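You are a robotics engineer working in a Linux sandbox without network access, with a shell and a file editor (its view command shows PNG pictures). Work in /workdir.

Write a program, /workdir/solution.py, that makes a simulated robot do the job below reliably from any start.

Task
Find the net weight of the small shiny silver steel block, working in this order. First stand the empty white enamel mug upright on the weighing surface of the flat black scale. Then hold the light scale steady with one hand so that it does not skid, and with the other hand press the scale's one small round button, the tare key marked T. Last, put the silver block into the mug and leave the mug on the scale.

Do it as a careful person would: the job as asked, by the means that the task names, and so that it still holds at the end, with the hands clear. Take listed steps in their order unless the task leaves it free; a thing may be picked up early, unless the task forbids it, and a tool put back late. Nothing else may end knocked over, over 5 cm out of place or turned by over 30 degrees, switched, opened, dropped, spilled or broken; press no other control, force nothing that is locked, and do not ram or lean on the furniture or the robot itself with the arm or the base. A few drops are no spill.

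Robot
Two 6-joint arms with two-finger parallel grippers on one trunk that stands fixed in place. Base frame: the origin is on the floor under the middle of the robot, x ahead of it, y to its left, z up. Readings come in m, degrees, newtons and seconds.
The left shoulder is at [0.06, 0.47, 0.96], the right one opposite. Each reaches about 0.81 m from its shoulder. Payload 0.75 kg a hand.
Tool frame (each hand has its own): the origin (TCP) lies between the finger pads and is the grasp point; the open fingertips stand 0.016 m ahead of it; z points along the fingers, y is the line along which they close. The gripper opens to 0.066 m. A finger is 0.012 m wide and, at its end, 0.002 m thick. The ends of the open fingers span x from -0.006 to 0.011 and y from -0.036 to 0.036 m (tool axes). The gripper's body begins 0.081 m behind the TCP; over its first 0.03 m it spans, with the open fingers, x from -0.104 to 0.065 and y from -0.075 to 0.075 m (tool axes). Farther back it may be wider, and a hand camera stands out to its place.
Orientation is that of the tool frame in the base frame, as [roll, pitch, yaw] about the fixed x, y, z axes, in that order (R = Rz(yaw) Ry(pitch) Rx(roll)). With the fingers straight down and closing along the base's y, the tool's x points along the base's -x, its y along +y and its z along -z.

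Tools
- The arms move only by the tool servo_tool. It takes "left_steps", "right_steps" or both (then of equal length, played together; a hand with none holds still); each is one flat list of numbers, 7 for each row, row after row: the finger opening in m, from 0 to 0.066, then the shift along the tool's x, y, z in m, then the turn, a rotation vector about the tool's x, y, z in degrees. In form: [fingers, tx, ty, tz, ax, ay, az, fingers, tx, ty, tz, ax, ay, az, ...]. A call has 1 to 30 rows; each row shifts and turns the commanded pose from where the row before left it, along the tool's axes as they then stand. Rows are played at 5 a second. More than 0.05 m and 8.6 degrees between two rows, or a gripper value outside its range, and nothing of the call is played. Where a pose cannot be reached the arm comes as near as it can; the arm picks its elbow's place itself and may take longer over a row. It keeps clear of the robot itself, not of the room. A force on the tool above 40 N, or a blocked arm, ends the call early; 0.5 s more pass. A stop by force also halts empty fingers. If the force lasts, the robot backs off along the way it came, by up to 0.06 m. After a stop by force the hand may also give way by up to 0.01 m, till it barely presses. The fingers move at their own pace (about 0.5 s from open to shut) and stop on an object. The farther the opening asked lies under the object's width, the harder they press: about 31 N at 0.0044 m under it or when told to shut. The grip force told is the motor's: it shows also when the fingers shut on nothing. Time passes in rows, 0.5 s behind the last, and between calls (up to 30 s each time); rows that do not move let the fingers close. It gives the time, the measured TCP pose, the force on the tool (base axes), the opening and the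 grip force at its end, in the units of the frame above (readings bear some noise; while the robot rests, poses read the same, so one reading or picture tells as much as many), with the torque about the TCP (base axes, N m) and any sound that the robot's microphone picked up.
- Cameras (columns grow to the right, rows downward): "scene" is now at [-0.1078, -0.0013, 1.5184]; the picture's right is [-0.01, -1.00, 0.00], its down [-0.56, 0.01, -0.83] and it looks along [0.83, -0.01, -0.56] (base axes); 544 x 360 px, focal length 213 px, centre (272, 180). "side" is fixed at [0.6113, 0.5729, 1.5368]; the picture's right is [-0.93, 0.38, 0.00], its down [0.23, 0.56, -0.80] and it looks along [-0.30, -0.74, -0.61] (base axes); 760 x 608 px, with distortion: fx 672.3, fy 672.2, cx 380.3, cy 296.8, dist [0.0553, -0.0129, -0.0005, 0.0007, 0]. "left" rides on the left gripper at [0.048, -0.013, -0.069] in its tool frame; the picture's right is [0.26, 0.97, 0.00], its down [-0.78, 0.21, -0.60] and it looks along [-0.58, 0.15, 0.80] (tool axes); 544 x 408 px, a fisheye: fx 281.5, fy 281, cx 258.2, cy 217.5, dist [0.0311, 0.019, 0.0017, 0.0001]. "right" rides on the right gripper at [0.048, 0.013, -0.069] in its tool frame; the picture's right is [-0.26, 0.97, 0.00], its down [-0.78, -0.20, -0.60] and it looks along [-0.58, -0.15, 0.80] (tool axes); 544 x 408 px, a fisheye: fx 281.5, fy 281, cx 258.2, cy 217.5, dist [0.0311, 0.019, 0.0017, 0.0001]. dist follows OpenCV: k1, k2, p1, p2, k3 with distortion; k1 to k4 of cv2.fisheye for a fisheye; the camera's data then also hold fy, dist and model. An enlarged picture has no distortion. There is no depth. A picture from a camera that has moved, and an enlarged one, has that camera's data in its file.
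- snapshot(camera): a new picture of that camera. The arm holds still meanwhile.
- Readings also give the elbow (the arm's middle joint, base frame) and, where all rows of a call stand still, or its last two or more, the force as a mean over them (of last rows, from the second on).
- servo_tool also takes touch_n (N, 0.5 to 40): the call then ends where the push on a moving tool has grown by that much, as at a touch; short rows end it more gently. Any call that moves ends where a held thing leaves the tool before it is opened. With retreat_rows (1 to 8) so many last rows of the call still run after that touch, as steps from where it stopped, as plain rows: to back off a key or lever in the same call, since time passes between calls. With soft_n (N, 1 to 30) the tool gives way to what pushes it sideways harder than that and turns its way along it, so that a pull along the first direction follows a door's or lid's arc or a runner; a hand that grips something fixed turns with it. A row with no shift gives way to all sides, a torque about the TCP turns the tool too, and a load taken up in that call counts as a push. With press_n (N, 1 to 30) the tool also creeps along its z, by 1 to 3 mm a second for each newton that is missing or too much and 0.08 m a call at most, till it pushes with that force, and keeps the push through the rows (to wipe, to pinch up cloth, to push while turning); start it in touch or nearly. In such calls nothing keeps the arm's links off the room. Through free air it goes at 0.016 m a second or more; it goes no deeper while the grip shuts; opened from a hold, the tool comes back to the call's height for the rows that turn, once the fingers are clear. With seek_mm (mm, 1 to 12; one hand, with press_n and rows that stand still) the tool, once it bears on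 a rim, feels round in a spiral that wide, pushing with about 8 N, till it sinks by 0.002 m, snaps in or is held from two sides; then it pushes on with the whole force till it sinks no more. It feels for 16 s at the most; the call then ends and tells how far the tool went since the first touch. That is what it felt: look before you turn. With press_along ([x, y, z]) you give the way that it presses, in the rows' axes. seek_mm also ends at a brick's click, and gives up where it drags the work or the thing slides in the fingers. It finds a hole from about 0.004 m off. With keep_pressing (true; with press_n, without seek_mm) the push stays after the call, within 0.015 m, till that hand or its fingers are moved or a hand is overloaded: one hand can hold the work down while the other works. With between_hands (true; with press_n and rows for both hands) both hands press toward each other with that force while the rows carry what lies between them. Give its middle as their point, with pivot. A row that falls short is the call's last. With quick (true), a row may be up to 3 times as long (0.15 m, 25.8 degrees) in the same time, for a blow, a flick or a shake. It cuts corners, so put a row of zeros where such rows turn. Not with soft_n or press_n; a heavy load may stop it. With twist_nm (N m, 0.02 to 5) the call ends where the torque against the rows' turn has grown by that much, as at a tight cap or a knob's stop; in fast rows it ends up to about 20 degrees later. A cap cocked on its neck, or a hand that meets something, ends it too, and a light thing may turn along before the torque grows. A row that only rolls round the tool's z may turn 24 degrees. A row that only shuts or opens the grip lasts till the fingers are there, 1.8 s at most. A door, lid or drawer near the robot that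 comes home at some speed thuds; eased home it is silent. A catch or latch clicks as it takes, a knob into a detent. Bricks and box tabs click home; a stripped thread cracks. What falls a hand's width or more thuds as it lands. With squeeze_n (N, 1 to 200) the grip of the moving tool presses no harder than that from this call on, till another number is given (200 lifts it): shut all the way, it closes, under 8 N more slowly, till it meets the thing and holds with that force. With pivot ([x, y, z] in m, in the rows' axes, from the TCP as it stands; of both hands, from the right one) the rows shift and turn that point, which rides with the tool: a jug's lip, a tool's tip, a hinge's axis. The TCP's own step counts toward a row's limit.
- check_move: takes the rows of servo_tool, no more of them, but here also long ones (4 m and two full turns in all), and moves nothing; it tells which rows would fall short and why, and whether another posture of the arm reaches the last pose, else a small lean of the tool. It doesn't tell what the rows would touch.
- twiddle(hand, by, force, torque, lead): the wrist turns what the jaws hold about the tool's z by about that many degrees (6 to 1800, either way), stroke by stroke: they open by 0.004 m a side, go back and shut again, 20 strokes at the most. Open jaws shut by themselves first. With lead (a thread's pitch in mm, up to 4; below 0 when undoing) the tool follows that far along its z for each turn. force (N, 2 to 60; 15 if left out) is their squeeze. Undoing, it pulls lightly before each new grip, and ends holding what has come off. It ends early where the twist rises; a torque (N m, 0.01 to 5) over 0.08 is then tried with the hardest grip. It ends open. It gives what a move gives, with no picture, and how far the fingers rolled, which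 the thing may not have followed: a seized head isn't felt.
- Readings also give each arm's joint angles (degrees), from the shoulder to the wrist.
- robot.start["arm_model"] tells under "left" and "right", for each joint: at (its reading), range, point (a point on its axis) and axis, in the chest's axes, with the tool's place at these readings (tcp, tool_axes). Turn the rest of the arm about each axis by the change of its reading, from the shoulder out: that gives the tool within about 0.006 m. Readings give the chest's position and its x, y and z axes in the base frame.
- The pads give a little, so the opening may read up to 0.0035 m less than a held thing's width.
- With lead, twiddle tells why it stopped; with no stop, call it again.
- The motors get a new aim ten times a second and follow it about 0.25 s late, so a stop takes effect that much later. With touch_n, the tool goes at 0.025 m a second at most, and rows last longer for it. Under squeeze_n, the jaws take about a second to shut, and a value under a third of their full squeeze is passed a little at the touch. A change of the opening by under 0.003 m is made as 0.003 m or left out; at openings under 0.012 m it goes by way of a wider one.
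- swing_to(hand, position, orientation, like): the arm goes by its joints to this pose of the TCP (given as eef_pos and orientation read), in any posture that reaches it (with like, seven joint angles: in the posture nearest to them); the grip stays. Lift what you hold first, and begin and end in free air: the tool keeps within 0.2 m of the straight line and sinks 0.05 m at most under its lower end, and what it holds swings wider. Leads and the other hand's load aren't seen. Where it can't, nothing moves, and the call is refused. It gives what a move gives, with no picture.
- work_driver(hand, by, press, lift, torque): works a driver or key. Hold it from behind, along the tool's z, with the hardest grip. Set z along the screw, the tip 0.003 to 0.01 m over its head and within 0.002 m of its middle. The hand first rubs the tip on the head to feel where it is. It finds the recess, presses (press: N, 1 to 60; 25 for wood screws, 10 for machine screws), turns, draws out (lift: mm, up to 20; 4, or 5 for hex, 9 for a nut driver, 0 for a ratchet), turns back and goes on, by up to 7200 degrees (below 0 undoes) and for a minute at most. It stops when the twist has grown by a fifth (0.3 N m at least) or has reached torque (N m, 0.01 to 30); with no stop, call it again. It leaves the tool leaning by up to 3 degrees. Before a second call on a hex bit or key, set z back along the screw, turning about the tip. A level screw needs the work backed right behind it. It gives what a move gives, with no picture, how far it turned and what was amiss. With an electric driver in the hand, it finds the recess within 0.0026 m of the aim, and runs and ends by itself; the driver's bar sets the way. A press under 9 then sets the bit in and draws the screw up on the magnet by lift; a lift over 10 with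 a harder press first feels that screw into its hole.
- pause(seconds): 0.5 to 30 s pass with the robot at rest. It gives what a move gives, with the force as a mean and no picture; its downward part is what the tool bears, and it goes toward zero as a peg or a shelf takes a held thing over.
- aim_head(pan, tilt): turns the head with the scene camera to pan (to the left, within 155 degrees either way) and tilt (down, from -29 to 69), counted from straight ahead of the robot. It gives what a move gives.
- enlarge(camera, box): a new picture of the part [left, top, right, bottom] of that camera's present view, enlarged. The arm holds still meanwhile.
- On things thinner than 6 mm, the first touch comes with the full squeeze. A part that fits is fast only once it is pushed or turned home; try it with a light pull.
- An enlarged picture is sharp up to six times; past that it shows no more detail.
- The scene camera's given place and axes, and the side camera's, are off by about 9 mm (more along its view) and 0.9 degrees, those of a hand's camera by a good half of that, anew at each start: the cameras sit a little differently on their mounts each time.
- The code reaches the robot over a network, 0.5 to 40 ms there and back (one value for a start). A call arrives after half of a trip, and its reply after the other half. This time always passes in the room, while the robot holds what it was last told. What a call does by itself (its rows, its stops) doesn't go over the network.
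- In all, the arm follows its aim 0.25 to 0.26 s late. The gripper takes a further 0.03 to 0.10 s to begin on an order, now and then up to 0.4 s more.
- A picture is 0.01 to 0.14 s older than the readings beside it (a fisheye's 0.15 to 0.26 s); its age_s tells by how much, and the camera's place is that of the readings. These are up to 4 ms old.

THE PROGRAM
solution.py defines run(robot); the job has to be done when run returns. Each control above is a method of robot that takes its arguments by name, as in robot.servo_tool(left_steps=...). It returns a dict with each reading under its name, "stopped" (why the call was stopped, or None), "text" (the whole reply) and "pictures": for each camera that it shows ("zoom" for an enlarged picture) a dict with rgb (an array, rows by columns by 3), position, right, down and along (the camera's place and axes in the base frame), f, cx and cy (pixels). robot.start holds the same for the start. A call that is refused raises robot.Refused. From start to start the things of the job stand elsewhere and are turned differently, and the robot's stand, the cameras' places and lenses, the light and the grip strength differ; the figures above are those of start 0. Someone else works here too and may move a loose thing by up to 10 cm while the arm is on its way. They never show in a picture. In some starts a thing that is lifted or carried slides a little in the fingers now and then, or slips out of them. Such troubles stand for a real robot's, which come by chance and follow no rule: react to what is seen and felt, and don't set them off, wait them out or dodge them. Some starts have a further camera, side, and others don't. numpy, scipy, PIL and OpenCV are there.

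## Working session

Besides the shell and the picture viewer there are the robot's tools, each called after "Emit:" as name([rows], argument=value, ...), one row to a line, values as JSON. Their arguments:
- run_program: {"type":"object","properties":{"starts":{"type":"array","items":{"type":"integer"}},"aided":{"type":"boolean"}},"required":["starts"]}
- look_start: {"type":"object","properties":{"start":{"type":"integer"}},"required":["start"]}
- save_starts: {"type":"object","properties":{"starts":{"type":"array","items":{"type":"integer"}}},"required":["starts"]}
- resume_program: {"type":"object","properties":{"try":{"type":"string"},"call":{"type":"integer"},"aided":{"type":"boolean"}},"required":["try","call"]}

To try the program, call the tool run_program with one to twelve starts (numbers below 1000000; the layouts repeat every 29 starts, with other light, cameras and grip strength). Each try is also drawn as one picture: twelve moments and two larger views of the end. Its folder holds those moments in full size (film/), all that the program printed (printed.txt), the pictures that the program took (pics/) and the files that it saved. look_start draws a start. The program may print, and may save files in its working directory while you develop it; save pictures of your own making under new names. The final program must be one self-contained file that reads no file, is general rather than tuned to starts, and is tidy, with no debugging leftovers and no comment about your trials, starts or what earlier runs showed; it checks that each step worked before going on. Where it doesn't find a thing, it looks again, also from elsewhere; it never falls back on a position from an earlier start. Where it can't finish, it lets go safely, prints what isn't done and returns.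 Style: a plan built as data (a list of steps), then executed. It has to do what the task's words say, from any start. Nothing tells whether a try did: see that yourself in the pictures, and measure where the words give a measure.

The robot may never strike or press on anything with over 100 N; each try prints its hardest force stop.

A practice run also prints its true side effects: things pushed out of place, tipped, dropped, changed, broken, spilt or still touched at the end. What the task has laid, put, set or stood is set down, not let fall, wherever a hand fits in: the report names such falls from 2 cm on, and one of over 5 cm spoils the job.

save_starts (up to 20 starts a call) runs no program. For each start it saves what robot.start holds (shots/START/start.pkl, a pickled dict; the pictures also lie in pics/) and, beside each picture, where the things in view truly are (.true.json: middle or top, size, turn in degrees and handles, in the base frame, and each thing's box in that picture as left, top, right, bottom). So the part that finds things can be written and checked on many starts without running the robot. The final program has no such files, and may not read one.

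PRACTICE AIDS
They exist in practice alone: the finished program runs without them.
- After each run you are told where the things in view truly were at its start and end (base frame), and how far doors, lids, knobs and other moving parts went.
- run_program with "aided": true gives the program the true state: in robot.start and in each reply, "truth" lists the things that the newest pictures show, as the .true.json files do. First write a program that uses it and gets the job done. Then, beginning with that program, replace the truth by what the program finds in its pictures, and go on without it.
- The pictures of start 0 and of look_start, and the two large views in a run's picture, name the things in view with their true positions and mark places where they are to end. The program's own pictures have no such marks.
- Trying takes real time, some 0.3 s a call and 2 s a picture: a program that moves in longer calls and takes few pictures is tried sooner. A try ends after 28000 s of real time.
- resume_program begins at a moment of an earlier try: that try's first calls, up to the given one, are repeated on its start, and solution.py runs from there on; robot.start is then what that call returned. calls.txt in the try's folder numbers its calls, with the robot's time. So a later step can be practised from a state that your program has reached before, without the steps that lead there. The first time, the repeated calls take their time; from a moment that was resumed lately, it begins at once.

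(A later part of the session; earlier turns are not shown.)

View /workdir/runs/043_start1036/film.png

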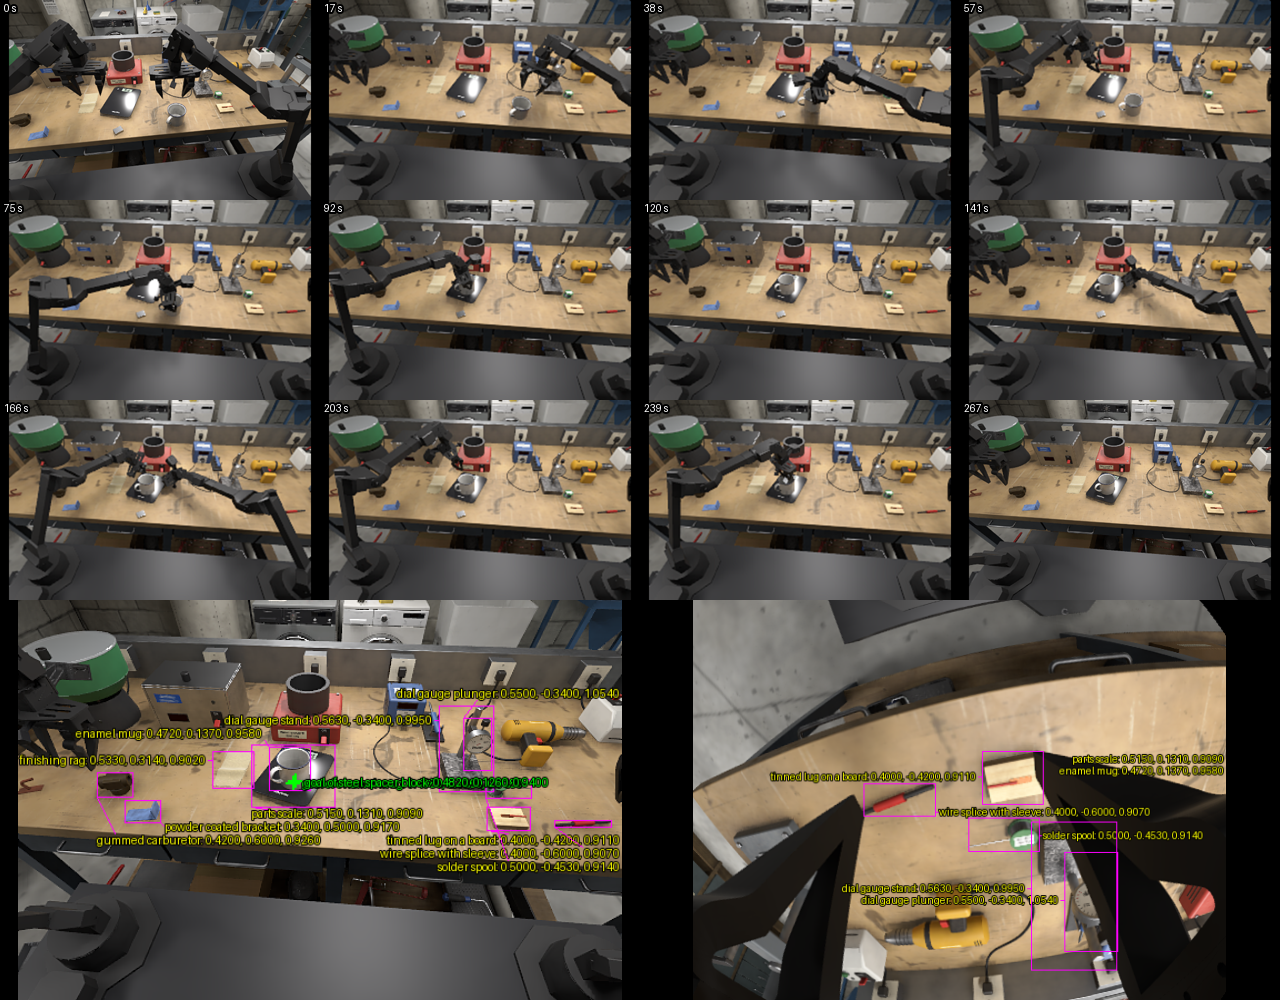

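```bash
cd /workdir && ./mk final && cmp lib.py solution.py && awk 'length>120' solution.py | wc -l && cat src/p1_vision.py | head -c 29000
```

```text
1618 lib.py
0
"""Weighs a steel block in a mug: mug onto the scale, hold the scale and tare it, block into the mug.

The head camera finds the things roughly; the hand that is about to touch one measures it again with
its own camera. Hand poses are chosen by search against a model of the arms and of the bench.
Lengths are in metres and angles in radians, in the base frame unless said otherwise.
"""
from collections import Counter, namedtuple
from copy import copy
from itertools import dropwhile, product

import cv2
import numpy as np
from scipy.ndimage import distance_transform_edt, gaussian_filter1d, map_coordinates
from scipy.spatial import cKDTree
from scipy.spatial.transform import Rotation

UP = np.array([0.0, 0.0, 1.0])
DEG = np.pi / 180
CORNERS = np.array([[1, 1, 0], [-1, 1, 0], [-1, -1, 0], [1, -1, 0]])
BENCH_Z = 0.90
WORK_MIDDLE = np.array([0.48, 0.05, BENCH_Z])
WORK_SPAN = (0.26, 0.42)

# A thing's own frame lies in the middle of its top; the mug's x points along its handle.
SCALE_SIZE = np.array([0.17, 0.22, 0.018])
SCALE_PAN = np.array([0.0, 0.018, 0.0])
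SCALE_KEY = np.array([0.055, -0.086, 0.003])
SCALE_MARGIN = np.array([-0.056, -0.084, 0.0])
SCALE_DISPLAY = np.array([0.0, -0.086, 0.0003])
MUG_OUTER, MUG_INNER, MUG_HEIGHT, MUG_DEPTH = 0.043, 0.039, 0.08, 0.0765
BLOCK_SIZES = ((0.04, 0.03, 0.015), (0.04, 0.015, 0.03), (0.03, 0.015, 0.04))


class Setback(Exception):
    """A step did not go as intended and has to be tried anew."""


# ---------------------------------------------------------------------------------------- geometry

def turn(vector):
    return Rotation.from_rotvec(vector).as_matrix()


def turn_of(matrix):
    return Rotation.from_matrix(matrix).as_rotvec()


def unit(v):
    return v / (np.linalg.norm(v, axis=-1, keepdims=True) + 1e-12)


def ray(angle):
    return np.stack([np.cos(angle), np.sin(angle), np.zeros_like(angle)], axis=-1)


def bearing(v):
    return np.arctan2(v[..., 1], v[..., 0])


def angle_between(a, b):
    return np.arccos(np.clip((a * b).sum(axis=-1), -1, 1))


def apart(a, b):
    """The distance between points as seen from above."""
    return np.linalg.norm((a - b)[..., :2], axis=-1)


class Pose:
    """A place and three axes, or a stack of them."""

    def __init__(self, p=(0, 0, 0), R=np.eye(3)):
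        self.p, self.R = np.array(p, float), np.array(R, float)

    def __call__(self, points):
        moved = np.asarray(points) @ np.swapaxes(self.R, -1, -2)
        return moved + (self.p[:, None] if self.p.ndim == 2 and moved.ndim == 3 else self.p)

    def __mul__(self, other):
        return Pose(self(other.p), self.R @ other.R)

    def __getitem__(self, index):
        return Pose(self.p[index], self.R[index])

    def inverse(self):
        return Pose(-self.R.T @ self.p, self.R.T)

    def shifted(self, by):
        return Pose(self.p + by, self.R)

    def nudged(self, x):
        return Pose(self.p + x[:3], turn(x[3:]) @ self.R)

    @property
    def yaw(self):
        return bearing(self.R[..., 0])


def level(p, yaw):
    return Pose(p, turn(UP * yaw))


def anchored(R, anchor, target):
    """The pose with axes R whose own point anchor lies at target."""
    return Pose(target - (R @ np.asarray(anchor)[..., None])[..., 0], R)


def combinations(*axes):
    """Every combination of the axes' values, as one flat array for each axis."""
    return [grid.ravel() for grid in np.meshgrid(*axes, indexing="ij")]


def lattice(*axes):
    return np.stack(np.meshgrid(*axes, indexing="ij"), axis=-1)


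def box_points(low, high, counts=(2, 2, 2)):
    return lattice(*map(np.linspace, np.broadcast_to(low, 3), high, counts)).reshape(-1, 3)


def box_distance(local, middle, half):
    q = np.abs(local - middle) - half
    return np.linalg.norm(np.maximum(q, 0), axis=-1) + np.minimum(q.max(axis=-1), 0)


# ------------------------------------------------------------------------------------------ vision

# An outline of a model: a step (sign 1: higher outside, -1: higher inside) or a ridge (sign 0) of at
# least the given contrast in one of a view's maps.
Edge = namedtuple("Edge", "channel sign contrast points outward along")
# A kind of thing is sought at these yaws and in these steps; that share of its visible outline has to fit, and it
# may stand askew by about that tilt.
Kind = namedtuple("Kind", "size edges yaws step share tilt")
Fit = namedtuple("Fit", "pose share count covariance")


def rounded_box(length, width, radius, step, middle=(0, 0, 0)):
    """Points on a level rounded rectangle, with their outward and running directions."""
    points, outward = [], []
    corners = CORNERS * [length / 2 - radius, width / 2 - radius, 0]
    for i, corner in enumerate(corners):
        side = corners[(i + 1) % 4] - corner
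        on_arc, on_side = int(radius * np.pi / 2 / step), int(np.linalg.norm(side) / step)
        places = [(i + (k + 0.5) / on_arc, 0) for k in range(on_arc)]
        places += [(i + 1, (k + 1) / (on_side + 1)) for k in range(on_side)]
        for quarters, part in places:
            outward.append(ray(quarters * np.pi / 2))
            points.append(corner + part * side + radius * outward[-1])
    return np.array(points) + middle, np.array(outward), np.cross(UP, outward)


def block_kind(size, channel, sign):
    outline = Edge(channel, sign, 0.03, *rounded_box(size[0] - 0.0006, size[1] - 0.0006, 0, 0.003))
    return Kind(np.array(size), [outline], np.arange(0, 180, 10) * DEG, 0.0015, 0.65, 0.002)


SCALE = Kind(SCALE_SIZE,
             [Edge("warm", 1, 0.03, *rounded_box(0.168, 0.218, 0.02, 0.004, (0, 0, -0.0015))),
              Edge("light", -1, 0.03, *rounded_box(0.0602, 0.0242, 0, 0.003, SCALE_DISPLAY))],
             np.arange(0, 180, 4) * DEG, 0.004, 0.6, 0.002)
MUG = Kind(np.array([2 * MUG_OUTER, 2 * MUG_OUTER, MUG_HEIGHT]),
           [Edge("blue", 0, 0.016, *rounded_box(0.086, 0.086, MUG_OUTER, 0.003))], np.zeros(1), 0.002, 0.82, 0.03)
BLOCKS_ON_BENCH = [block_kind(size, "dull", 1) for size in BLOCK_SIZES]
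BLOCKS_ON_SCALE = [block_kind(size, "light", -1) for size in BLOCK_SIZES]


def camera_of(picture):
    return Pose(picture["position"], np.column_stack([picture[axis] for axis in ("right", "down", "along")]))


class View:
    """A picture as maps that bring out the things: tops that mirror the ceiling are less warm than wood."""

    def __init__(self, picture, camera):
        self.lens, self.camera = picture, camera
        rgb = cv2.GaussianBlur(picture["rgb"].astype(np.float32), (0, 0), 0.8) + 8
        red, green, blue = np.moveaxis(rgb, -1, 0)
        warm, light = np.log(red / blue), rgb.mean(axis=2) / 255
        self.maps = {"warm": warm, "light": light, "dull": warm - 0.2 * light, "red": np.log(red / green),
                     "blue": np.log(2 * blue / (red + green)), "clear": np.ones_like(red)}

    def copy(self):
        twin = copy(self)
        twin.maps = {**self.maps, "clear": self.maps["clear"].copy()}
        return twin

    def project(self, points):
        x, y, z = np.moveaxis((np.asarray(points) - self.camera.p) @ self.camera.R, -1, 0)
        lens = self.lens
        if lens.get("model") == "fisheye":
            r = np.hypot(x, y) + 1e-12
            angle = np.arctan2(r, z)
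            gain = angle * np.polyval([*lens["dist"][3::-1], 1.0], angle ** 2) / r
        else:
            gain = 1 / np.maximum(z, 1e-3)
        return np.stack([lens["cx"] + lens["f"] * x * gain, lens["cy"] + lens.get("fy", lens["f"]) * y * gain], axis=-1)

    def sample(self, channel, pixels):
        """A map's values at a two-dimensional array of pixels; NaN where the view is hidden."""
        u, v = np.moveaxis(np.clip(pixels - 0.5, -1e4, 1e4).astype(np.float32), -1, 0)
        values, clear = (cv2.remap(self.maps[name], u, v, cv2.INTER_LINEAR) for name in (channel, "clear"))
        return np.where(clear > 0.99, values, np.nan)

    def at(self, channel, points):
        return self.sample(channel, self.project(points))

    def hide(self, points):
        """Leaves out the part of the picture that the hull of these points covers."""
        hull = cv2.convexHull(np.clip(self.project(points), -1e4, 1e4).astype(np.int32))
        cv2.fillConvexPoly(self.maps["clear"], hull, 0)
        cv2.polylines(self.maps["clear"], [hull], True, 0, 5)


def agreement(edge, inner, on, outer):
    """How well samples across an edge agree with it, from 0 to 1; hidden ones count a little."""
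    contrast = edge.sign * (outer - inner) if edge.sign else on - (inner + outer) / 2
    return np.nan_to_num(np.clip(contrast / (4 * edge.contrast), 0, 1), nan=0.25)


def likely_poses(view, kind, middle, span, yaws, allowed=None):
    """The level poses at allowed places around middle at which the kind's outline matches the picture best."""
    edge, step = kind.edges[0], kind.step
    pad = int(np.linalg.norm(edge.points, axis=1).max() / step) + 4
    rows, columns = (int(s / step) for s in span)
    ground = middle + step * lattice(np.arange(-rows - pad, rows + pad + 1),
                                     np.arange(-columns - pad, columns + pad + 1), [0])[:, :, 0]
    plan = view.at(edge.channel, ground + UP * edge.points[0, 2])

    def window(offset):
        i, j = np.round(offset[:2] / step).astype(int) + pad
        return plan[i:i + 2 * rows + 1, j:j + 2 * columns + 1]

    every = slice(None, None, len(edge.points) // 50 + 1)
    scores = np.array([
        sum(agreement(edge, *(window(point + k * step * out) for k in (-2, 0, 2)))
            for point, out in zip(edge.points[every] @ R.T, edge.outward[every] @ R.T))
        for R in (turn(UP * yaw) for yaw in yaws)])
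    places = ground[pad:-pad, pad:-pad]
    if allowed:
        scores *= allowed(places)
    for _ in range(3):
        k, i, j = np.unravel_index(scores.argmax(), scores.shape)
        if scores[k, i, j] > 0:
            yield level(places[i, j], yaws[k])
        scores[:, max(i - 6, 0):i + 7, max(j - 6, 0):j + 7] = 0


def trace(view, edge, pose, reach):
    """Seeks the edge up to reach pixels to either side of where the pose puts it."""
    pixels = view.project(pose(edge.points))
    run = unit(view.project(pose(edge.points + 1e-4 * edge.along)) - pixels)
    normal = run[:, ::-1] * [1, -1]
    out = view.project(pose(edge.points + 1e-4 * edge.outward)) - pixels
    normal *= np.sign((out * normal).sum(axis=1))[:, None]
    steps = np.arange(-reach - 3, reach + 3.1, 0.5)
    across = pixels[:, None] + steps[:, None] * normal[:, None]
    profile = np.mean([view.sample(edge.channel, across + k * run[:, None]) for k in (-1.5, 0, 1.5)], axis=0)
    if edge.sign:
        response = 2 * edge.sign * gaussian_filter1d(profile, 1.5, axis=1, order=1, truncate=3)
    else:
        response = gaussian_filter1d(profile, 3, axis=1, truncate=2)
        response -= gaussian_filter1d(profile, 8, axis=1, truncate=1.5)
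    visible = np.isfinite(response[:, len(steps) // 2])
    response = np.nan_to_num(response)
    rated = response * (np.abs(steps) <= reach) / (1 + (steps / reach) ** 2)
    best = np.clip(rated.argmax(axis=1), 1, len(steps) - 2)
    a, b, c = (response[np.arange(len(pixels)), best + k] for k in (-1, 0, 1))
    offset = steps[best] + 0.25 * np.clip((c - a) / np.maximum(2 * b - a - c, 1e-9), -1, 1)
    return pixels + offset[:, None] * normal, normal, visible & (b > edge.contrast), visible


def fit(view, edges, pose, spread, reaches=(12, 8, 5, 3, 3)):
    """Moves a model onto its edges in the picture; spread tells how unsure its six freedoms are."""
    x, spread = np.zeros(6), np.array(spread, float)
    points = np.vstack([edge.points for edge in edges])
    for reach in reaches:
        traces = [trace(view, edge, pose.nudged(x), reach) for edge in edges]
        target, normal, found, visible = map(np.concatenate, zip(*traces))

        def miss(x):
            return ((view.project(pose.nudged(x)(points)) - target) * normal).sum(axis=1)

        for _ in range(4):
            r = miss(x)
            J = np.column_stack([(miss(x + 1e-5 * d) - r) / 1e-5 for d in np.eye(6)])
            weight = found / (1 + (r / (0.3 * reach)) ** 2) ** 2
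            H = J.T @ (J * weight[:, None]) + np.diag(spread ** -2)
            x -= np.linalg.solve(H, J.T @ (weight * r) + x / spread ** 2)
    count = (found & (np.abs(miss(x)) < 1.5)).sum()
    return Fit(pose.nudged(x), count / max(visible.sum(), 1), count, np.linalg.inv(H))


def best_fit(view, kind, poses, spread):
    """The best fit from these poses, with or without the kind's inner edge, if enough shows to fix its place."""
    fits = []
    for pose, last in product(poses, range(len(kind.edges))):
        pixels = np.ptp(view.project(pose(np.eye(3) * (2 * kind.step + 0.1 * spread[3]))), axis=0).max()
        found = fit(view, kind.edges[:last + 1], pose, spread, np.geomspace(np.clip(pixels, 4, 24), 3, 5).round())
        doubt = np.sqrt(np.trace(found.covariance[:2, :2]))
        if found.share > kind.share and found.count >= 20 and doubt < 0.003 + 0.015 * kind.size.max():
            fits.append(found)
    return max(fits, key=lambda f: f.share * f.count, default=None)


def locate(view, kind, middle, span, rise=0.002, lean=0.0, allowed=None):
    """Seeks a thing, turned any way, whose top lies around middle; rise and lean are the doubts about the camera."""
    poses, tilt = likely_poses(view, kind, middle, span, kind.yaws, allowed), kind.tilt + lean
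    return best_fit(view, kind, poses, [0.02, 0.02, rise, tilt, tilt, 0.1])


def relocate(view, kind, known, rise, lean):
    """Seeks a thing near its known pose."""
    yaws, tilt = known.yaw + kind.yaws[:3] - kind.yaws[:3].mean(), kind.tilt + lean
    poses = [known, *likely_poses(view, kind, known.p, (0.035, 0.035), yaws)]
    return best_fit(view, kind, poses, [0.02, 0.02, rise, tilt, tilt, 0.02 + tilt])


def display_evidence(view, scale):
    """How much the picture speaks for the display lying where this pose puts it; a dark spot speaks against it."""
    edge = SCALE.edges[1]
    dark = np.mean(view.at("light", scale(edge.points - 0.003 * edge.outward)[None]) < 0.28)
    found = fit(view, [edge], scale, [0.002, 0.002, 1e-4, 1e-3, 1e-3, 0.01], (6, 3))
    return (1 - dark) * (found.count / len(edge.points)) ** 2 - 0.5 * dark


FONT = """
.+###+. .+##+.. .+###+. .+###+. ...+#+. +####+. .+###+. +#####+ .+###+. .+###+. ....... .+#++#+
+##+##+ +###+.. +#++##+ +#++##+ ..+###. +#+++.. +##++#+ .+++##+ +#+.+#+ +#++##+ ....... +#+.+#+
+#+.+#+ ++##+.. ++..+#+ ++..+#+ ..####. +#+.... +#+..+. ....#+. +#+.+#+ +#..+#+ ....... +#..+#+
+#+.+#+ ..+#+.. ...+##. ..++#+. .+#+##. +####+. +#+##+. ...+#+. .+###+. +#+.+#+ ....... +#..+#+
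+#+.+#+ ..+#+.. ..+##+. ..+##+. +#++##. +#++##+ +##+##+ ..+#+.. .####+. +#####+ .+++++. +#+.+#+
+#+.+#+ ..+#+.. .+##+.. ...+##+ ##++##+ ....+#+ +#+..#+ ..+#+.. +#..+#+ .++++#+ .+###+. .##+##+
+#+.+#+ ..+#+.. +##.... ++..+#+ +#####+ ++..+#+ +#+.+#+ ..##... +#..+#+ .+..+#+ ....... ..+++#+
.#####. ++###++ +##++++ +##+##+ ...+##. +##+##. +##+##+ .+#+... +##+##+ +##+##. ....... .++.+#.
.++#+.. +#####+ +#####+ .+###+. ....++. .+##+.. .+###+. .+#+... .+###+. .+##+.. ....... .+###+.
"""
FONT_DOTS = np.array([[".+#".index(dot) for dot in word] for word in FONT.split()]).reshape(9, 12, 7)
GLYPHS = dict(zip("0123456789-g", FONT_DOTS.swapaxes(0, 1)))


def standardised(cells):
    flat = cells.reshape(len(cells), -1)
    return unit(flat - flat.mean(axis=1, keepdims=True))


def read_display(view, scale):
    """The grams on the display, by the centred line of glyphs that fits it best; None if none fits well."""
    frame = fit(view, SCALE.edges[1:], scale, [0.003, 0.003, 0.001, 0.005, 0.005, 0.02], (8, 5, 3))
    rows, columns = lattice(np.linspace(0.34, -0.34, 18), np.linspace(-0.465, 0.465, 14)).T.swapaxes(1, 2)
    shifts = box_points([-0.001, -0.001, 0], [0.001, 0.001, 0], (5, 5, 1))[:, None, None]
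    lines = []
    for form in ("0 g", "00 g", "000 g", "0000 g", "-0 g", "-00 g", "-000 g"):
        widths = np.array([{"0": 0.556, "-": 0.333, " ": 0.278, "g": 0.611}[sign] for sign in form])
        size, text, matches = min(0.0216, 0.0518 / widths.sum()), "", []
        for sign, width, middle in zip(form, widths, np.cumsum(widths) - widths / 2 - widths.sum() / 2):
            if sign != " ":
                cell = size * np.dstack([middle + width * columns, rows + (-0.085 if sign == "g" else 0.097), 0 * rows])
                ink = -view.at("light", frame.pose(SCALE_DISPLAY + cell + shifts).reshape(len(shifts), -1, 3))
                names = "0123456789" if sign == "0" else sign
                dots, glyphs = ink.reshape(-1, 9, 2, 7, 2).mean(axis=(2, 4)), np.array([GLYPHS[n] for n in names])
                match = np.nan_to_num(standardised(dots) @ standardised(glyphs).T).max(axis=0)
                text += names[match.argmax()]
                matches.append(match.max())
        lines.append((min(matches), text))
    match, text = max(lines)
    return int(text[:-1]) if match > 0.65 else None


def mark_bench(view):
    """Adds two maps to a view from above: the bare top and the bulky things on it. What was hidden counts as bare."""
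    maps = view.maps
    ground = WORK_MIDDLE + lattice(np.arange(-0.12, 0.15, 0.01), np.arange(-0.35, 0.35, 0.01), [0])[:, :, 0]
    warm, red, light = (np.nanmedian(view.at(name, ground)) for name in ("warm", "red", "light"))
    wood = (maps["warm"] > 0.55 * warm) & (np.abs(maps["red"] - red / warm * maps["warm"]) < 0.12)
    wood &= maps["light"] > 0.4 * light
    outlines = cv2.findContours(wood.astype(np.uint8), cv2.RETR_EXTERNAL, cv2.CHAIN_APPROX_SIMPLE)[0]
    outline = max(outlines, key=cv2.contourArea)
    top = cv2.erode(cv2.fillConvexPoly(np.zeros(wood.shape, np.uint8), cv2.convexHull(outline), 1), np.ones((7, 7)))
    bare = wood | ((top > 0) & (maps["clear"] == 0))
    foreign = cv2.morphologyEx(top * ~bare, cv2.MORPH_OPEN, np.ones((5, 5)))
    _, labels, stats, _ = cv2.connectedComponentsWithStats(foreign)
    small = view.project(WORK_MIDDLE + box_points(0, [0.06, 0.06, 0.02]))
    small_area = cv2.contourArea(cv2.convexHull(small.astype(np.float32)))
    maps["bare"], maps["clear"] = bare.astype(np.float32), np.ones_like(maps["clear"])
    maps["bulky"] = (foreign * (stats[labels, cv2.CC_STAT_AREA] > small_area)).astype(np.float32)


def with_handle(view, rim, known):
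    """The mug's pose, turned to where the handle shows whiter than both its sides; in doubt, as it is known."""
    bearings = np.arange(0, 360, 3) * DEG
    arch = np.column_stack([[0.052, 0.058, 0.064, 0.069, 0.072], np.zeros(5), [-0.012, -0.012, -0.015, -0.021, -0.028]])

    def whiteness(aside):
        points = [level(rim, b)(arch + [0, aside, 0]) for b in bearings]
        return view.at("light", points) - view.at("warm", points)

    contrast = np.minimum(*(whiteness(0.003 * side) - whiteness(0.011 * side) for side in (1, -1)))
    score = gaussian_filter1d(np.nan_to_num(np.clip(contrast, -0.05, 0.25)).mean(axis=1), 1, mode="wrap")
    if known:
        score += 0.09 * np.exp(4 * (np.cos(bearings - known.yaw) - 1))
    return level(rim, bearings[score.argmax()])


def finger_edge(opening):
    """The silhouette of both fingers' ends for the hand's own camera, in the tool frame."""
    lines = []
    for s in (1, -1):
        front, back = [0.0085, s * (opening / 2 + 0.0014), 0.016], [-0.0014, s * opening / 2, 0.016]
        for start, along, outward, lengths in (
                (front, [0.198, s * 0.445, -1], [0, s, 0.4], np.linspace(0.002, 0.04, 20)),
                (back, [-0.379, s * 0.108, -1], [-1, -s, 0.3], np.linspace(0.002, 0.04, 20)),
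                (back, [1, 0, 0], [0, 0, 1], np.linspace(0.002, 0.008, 5))):
            lines += [(start + d * np.array(along), outward, along) for d in lengths]
    return Edge("light", 1, 0.04, *np.swapaxes(lines, 0, 1))


def fit_mount(picture, mount, opening):
    """The camera's true place in the tool frame, from where it sees the fingers."""
    view, edge = View(picture, mount), finger_edge(opening)
    shifts = lattice(*[np.arange(-0.018, 0.0181, 0.0015)] * 3).reshape(-1, 1, 3)
    inner, outer = (view.at("light", (edge.points + k * edge.outward)[::2] + shifts) for k in (-0.001, 0.001))
    best = shifts[agreement(edge, inner, None, outer).sum(axis=1).argmax(), 0]
    found = fit(view, [edge], Pose(best), [0.003] * 3 + [0.006] * 3, (8, 6, 4, 3))
    return found._replace(pose=found.pose.inverse() * mount)
```

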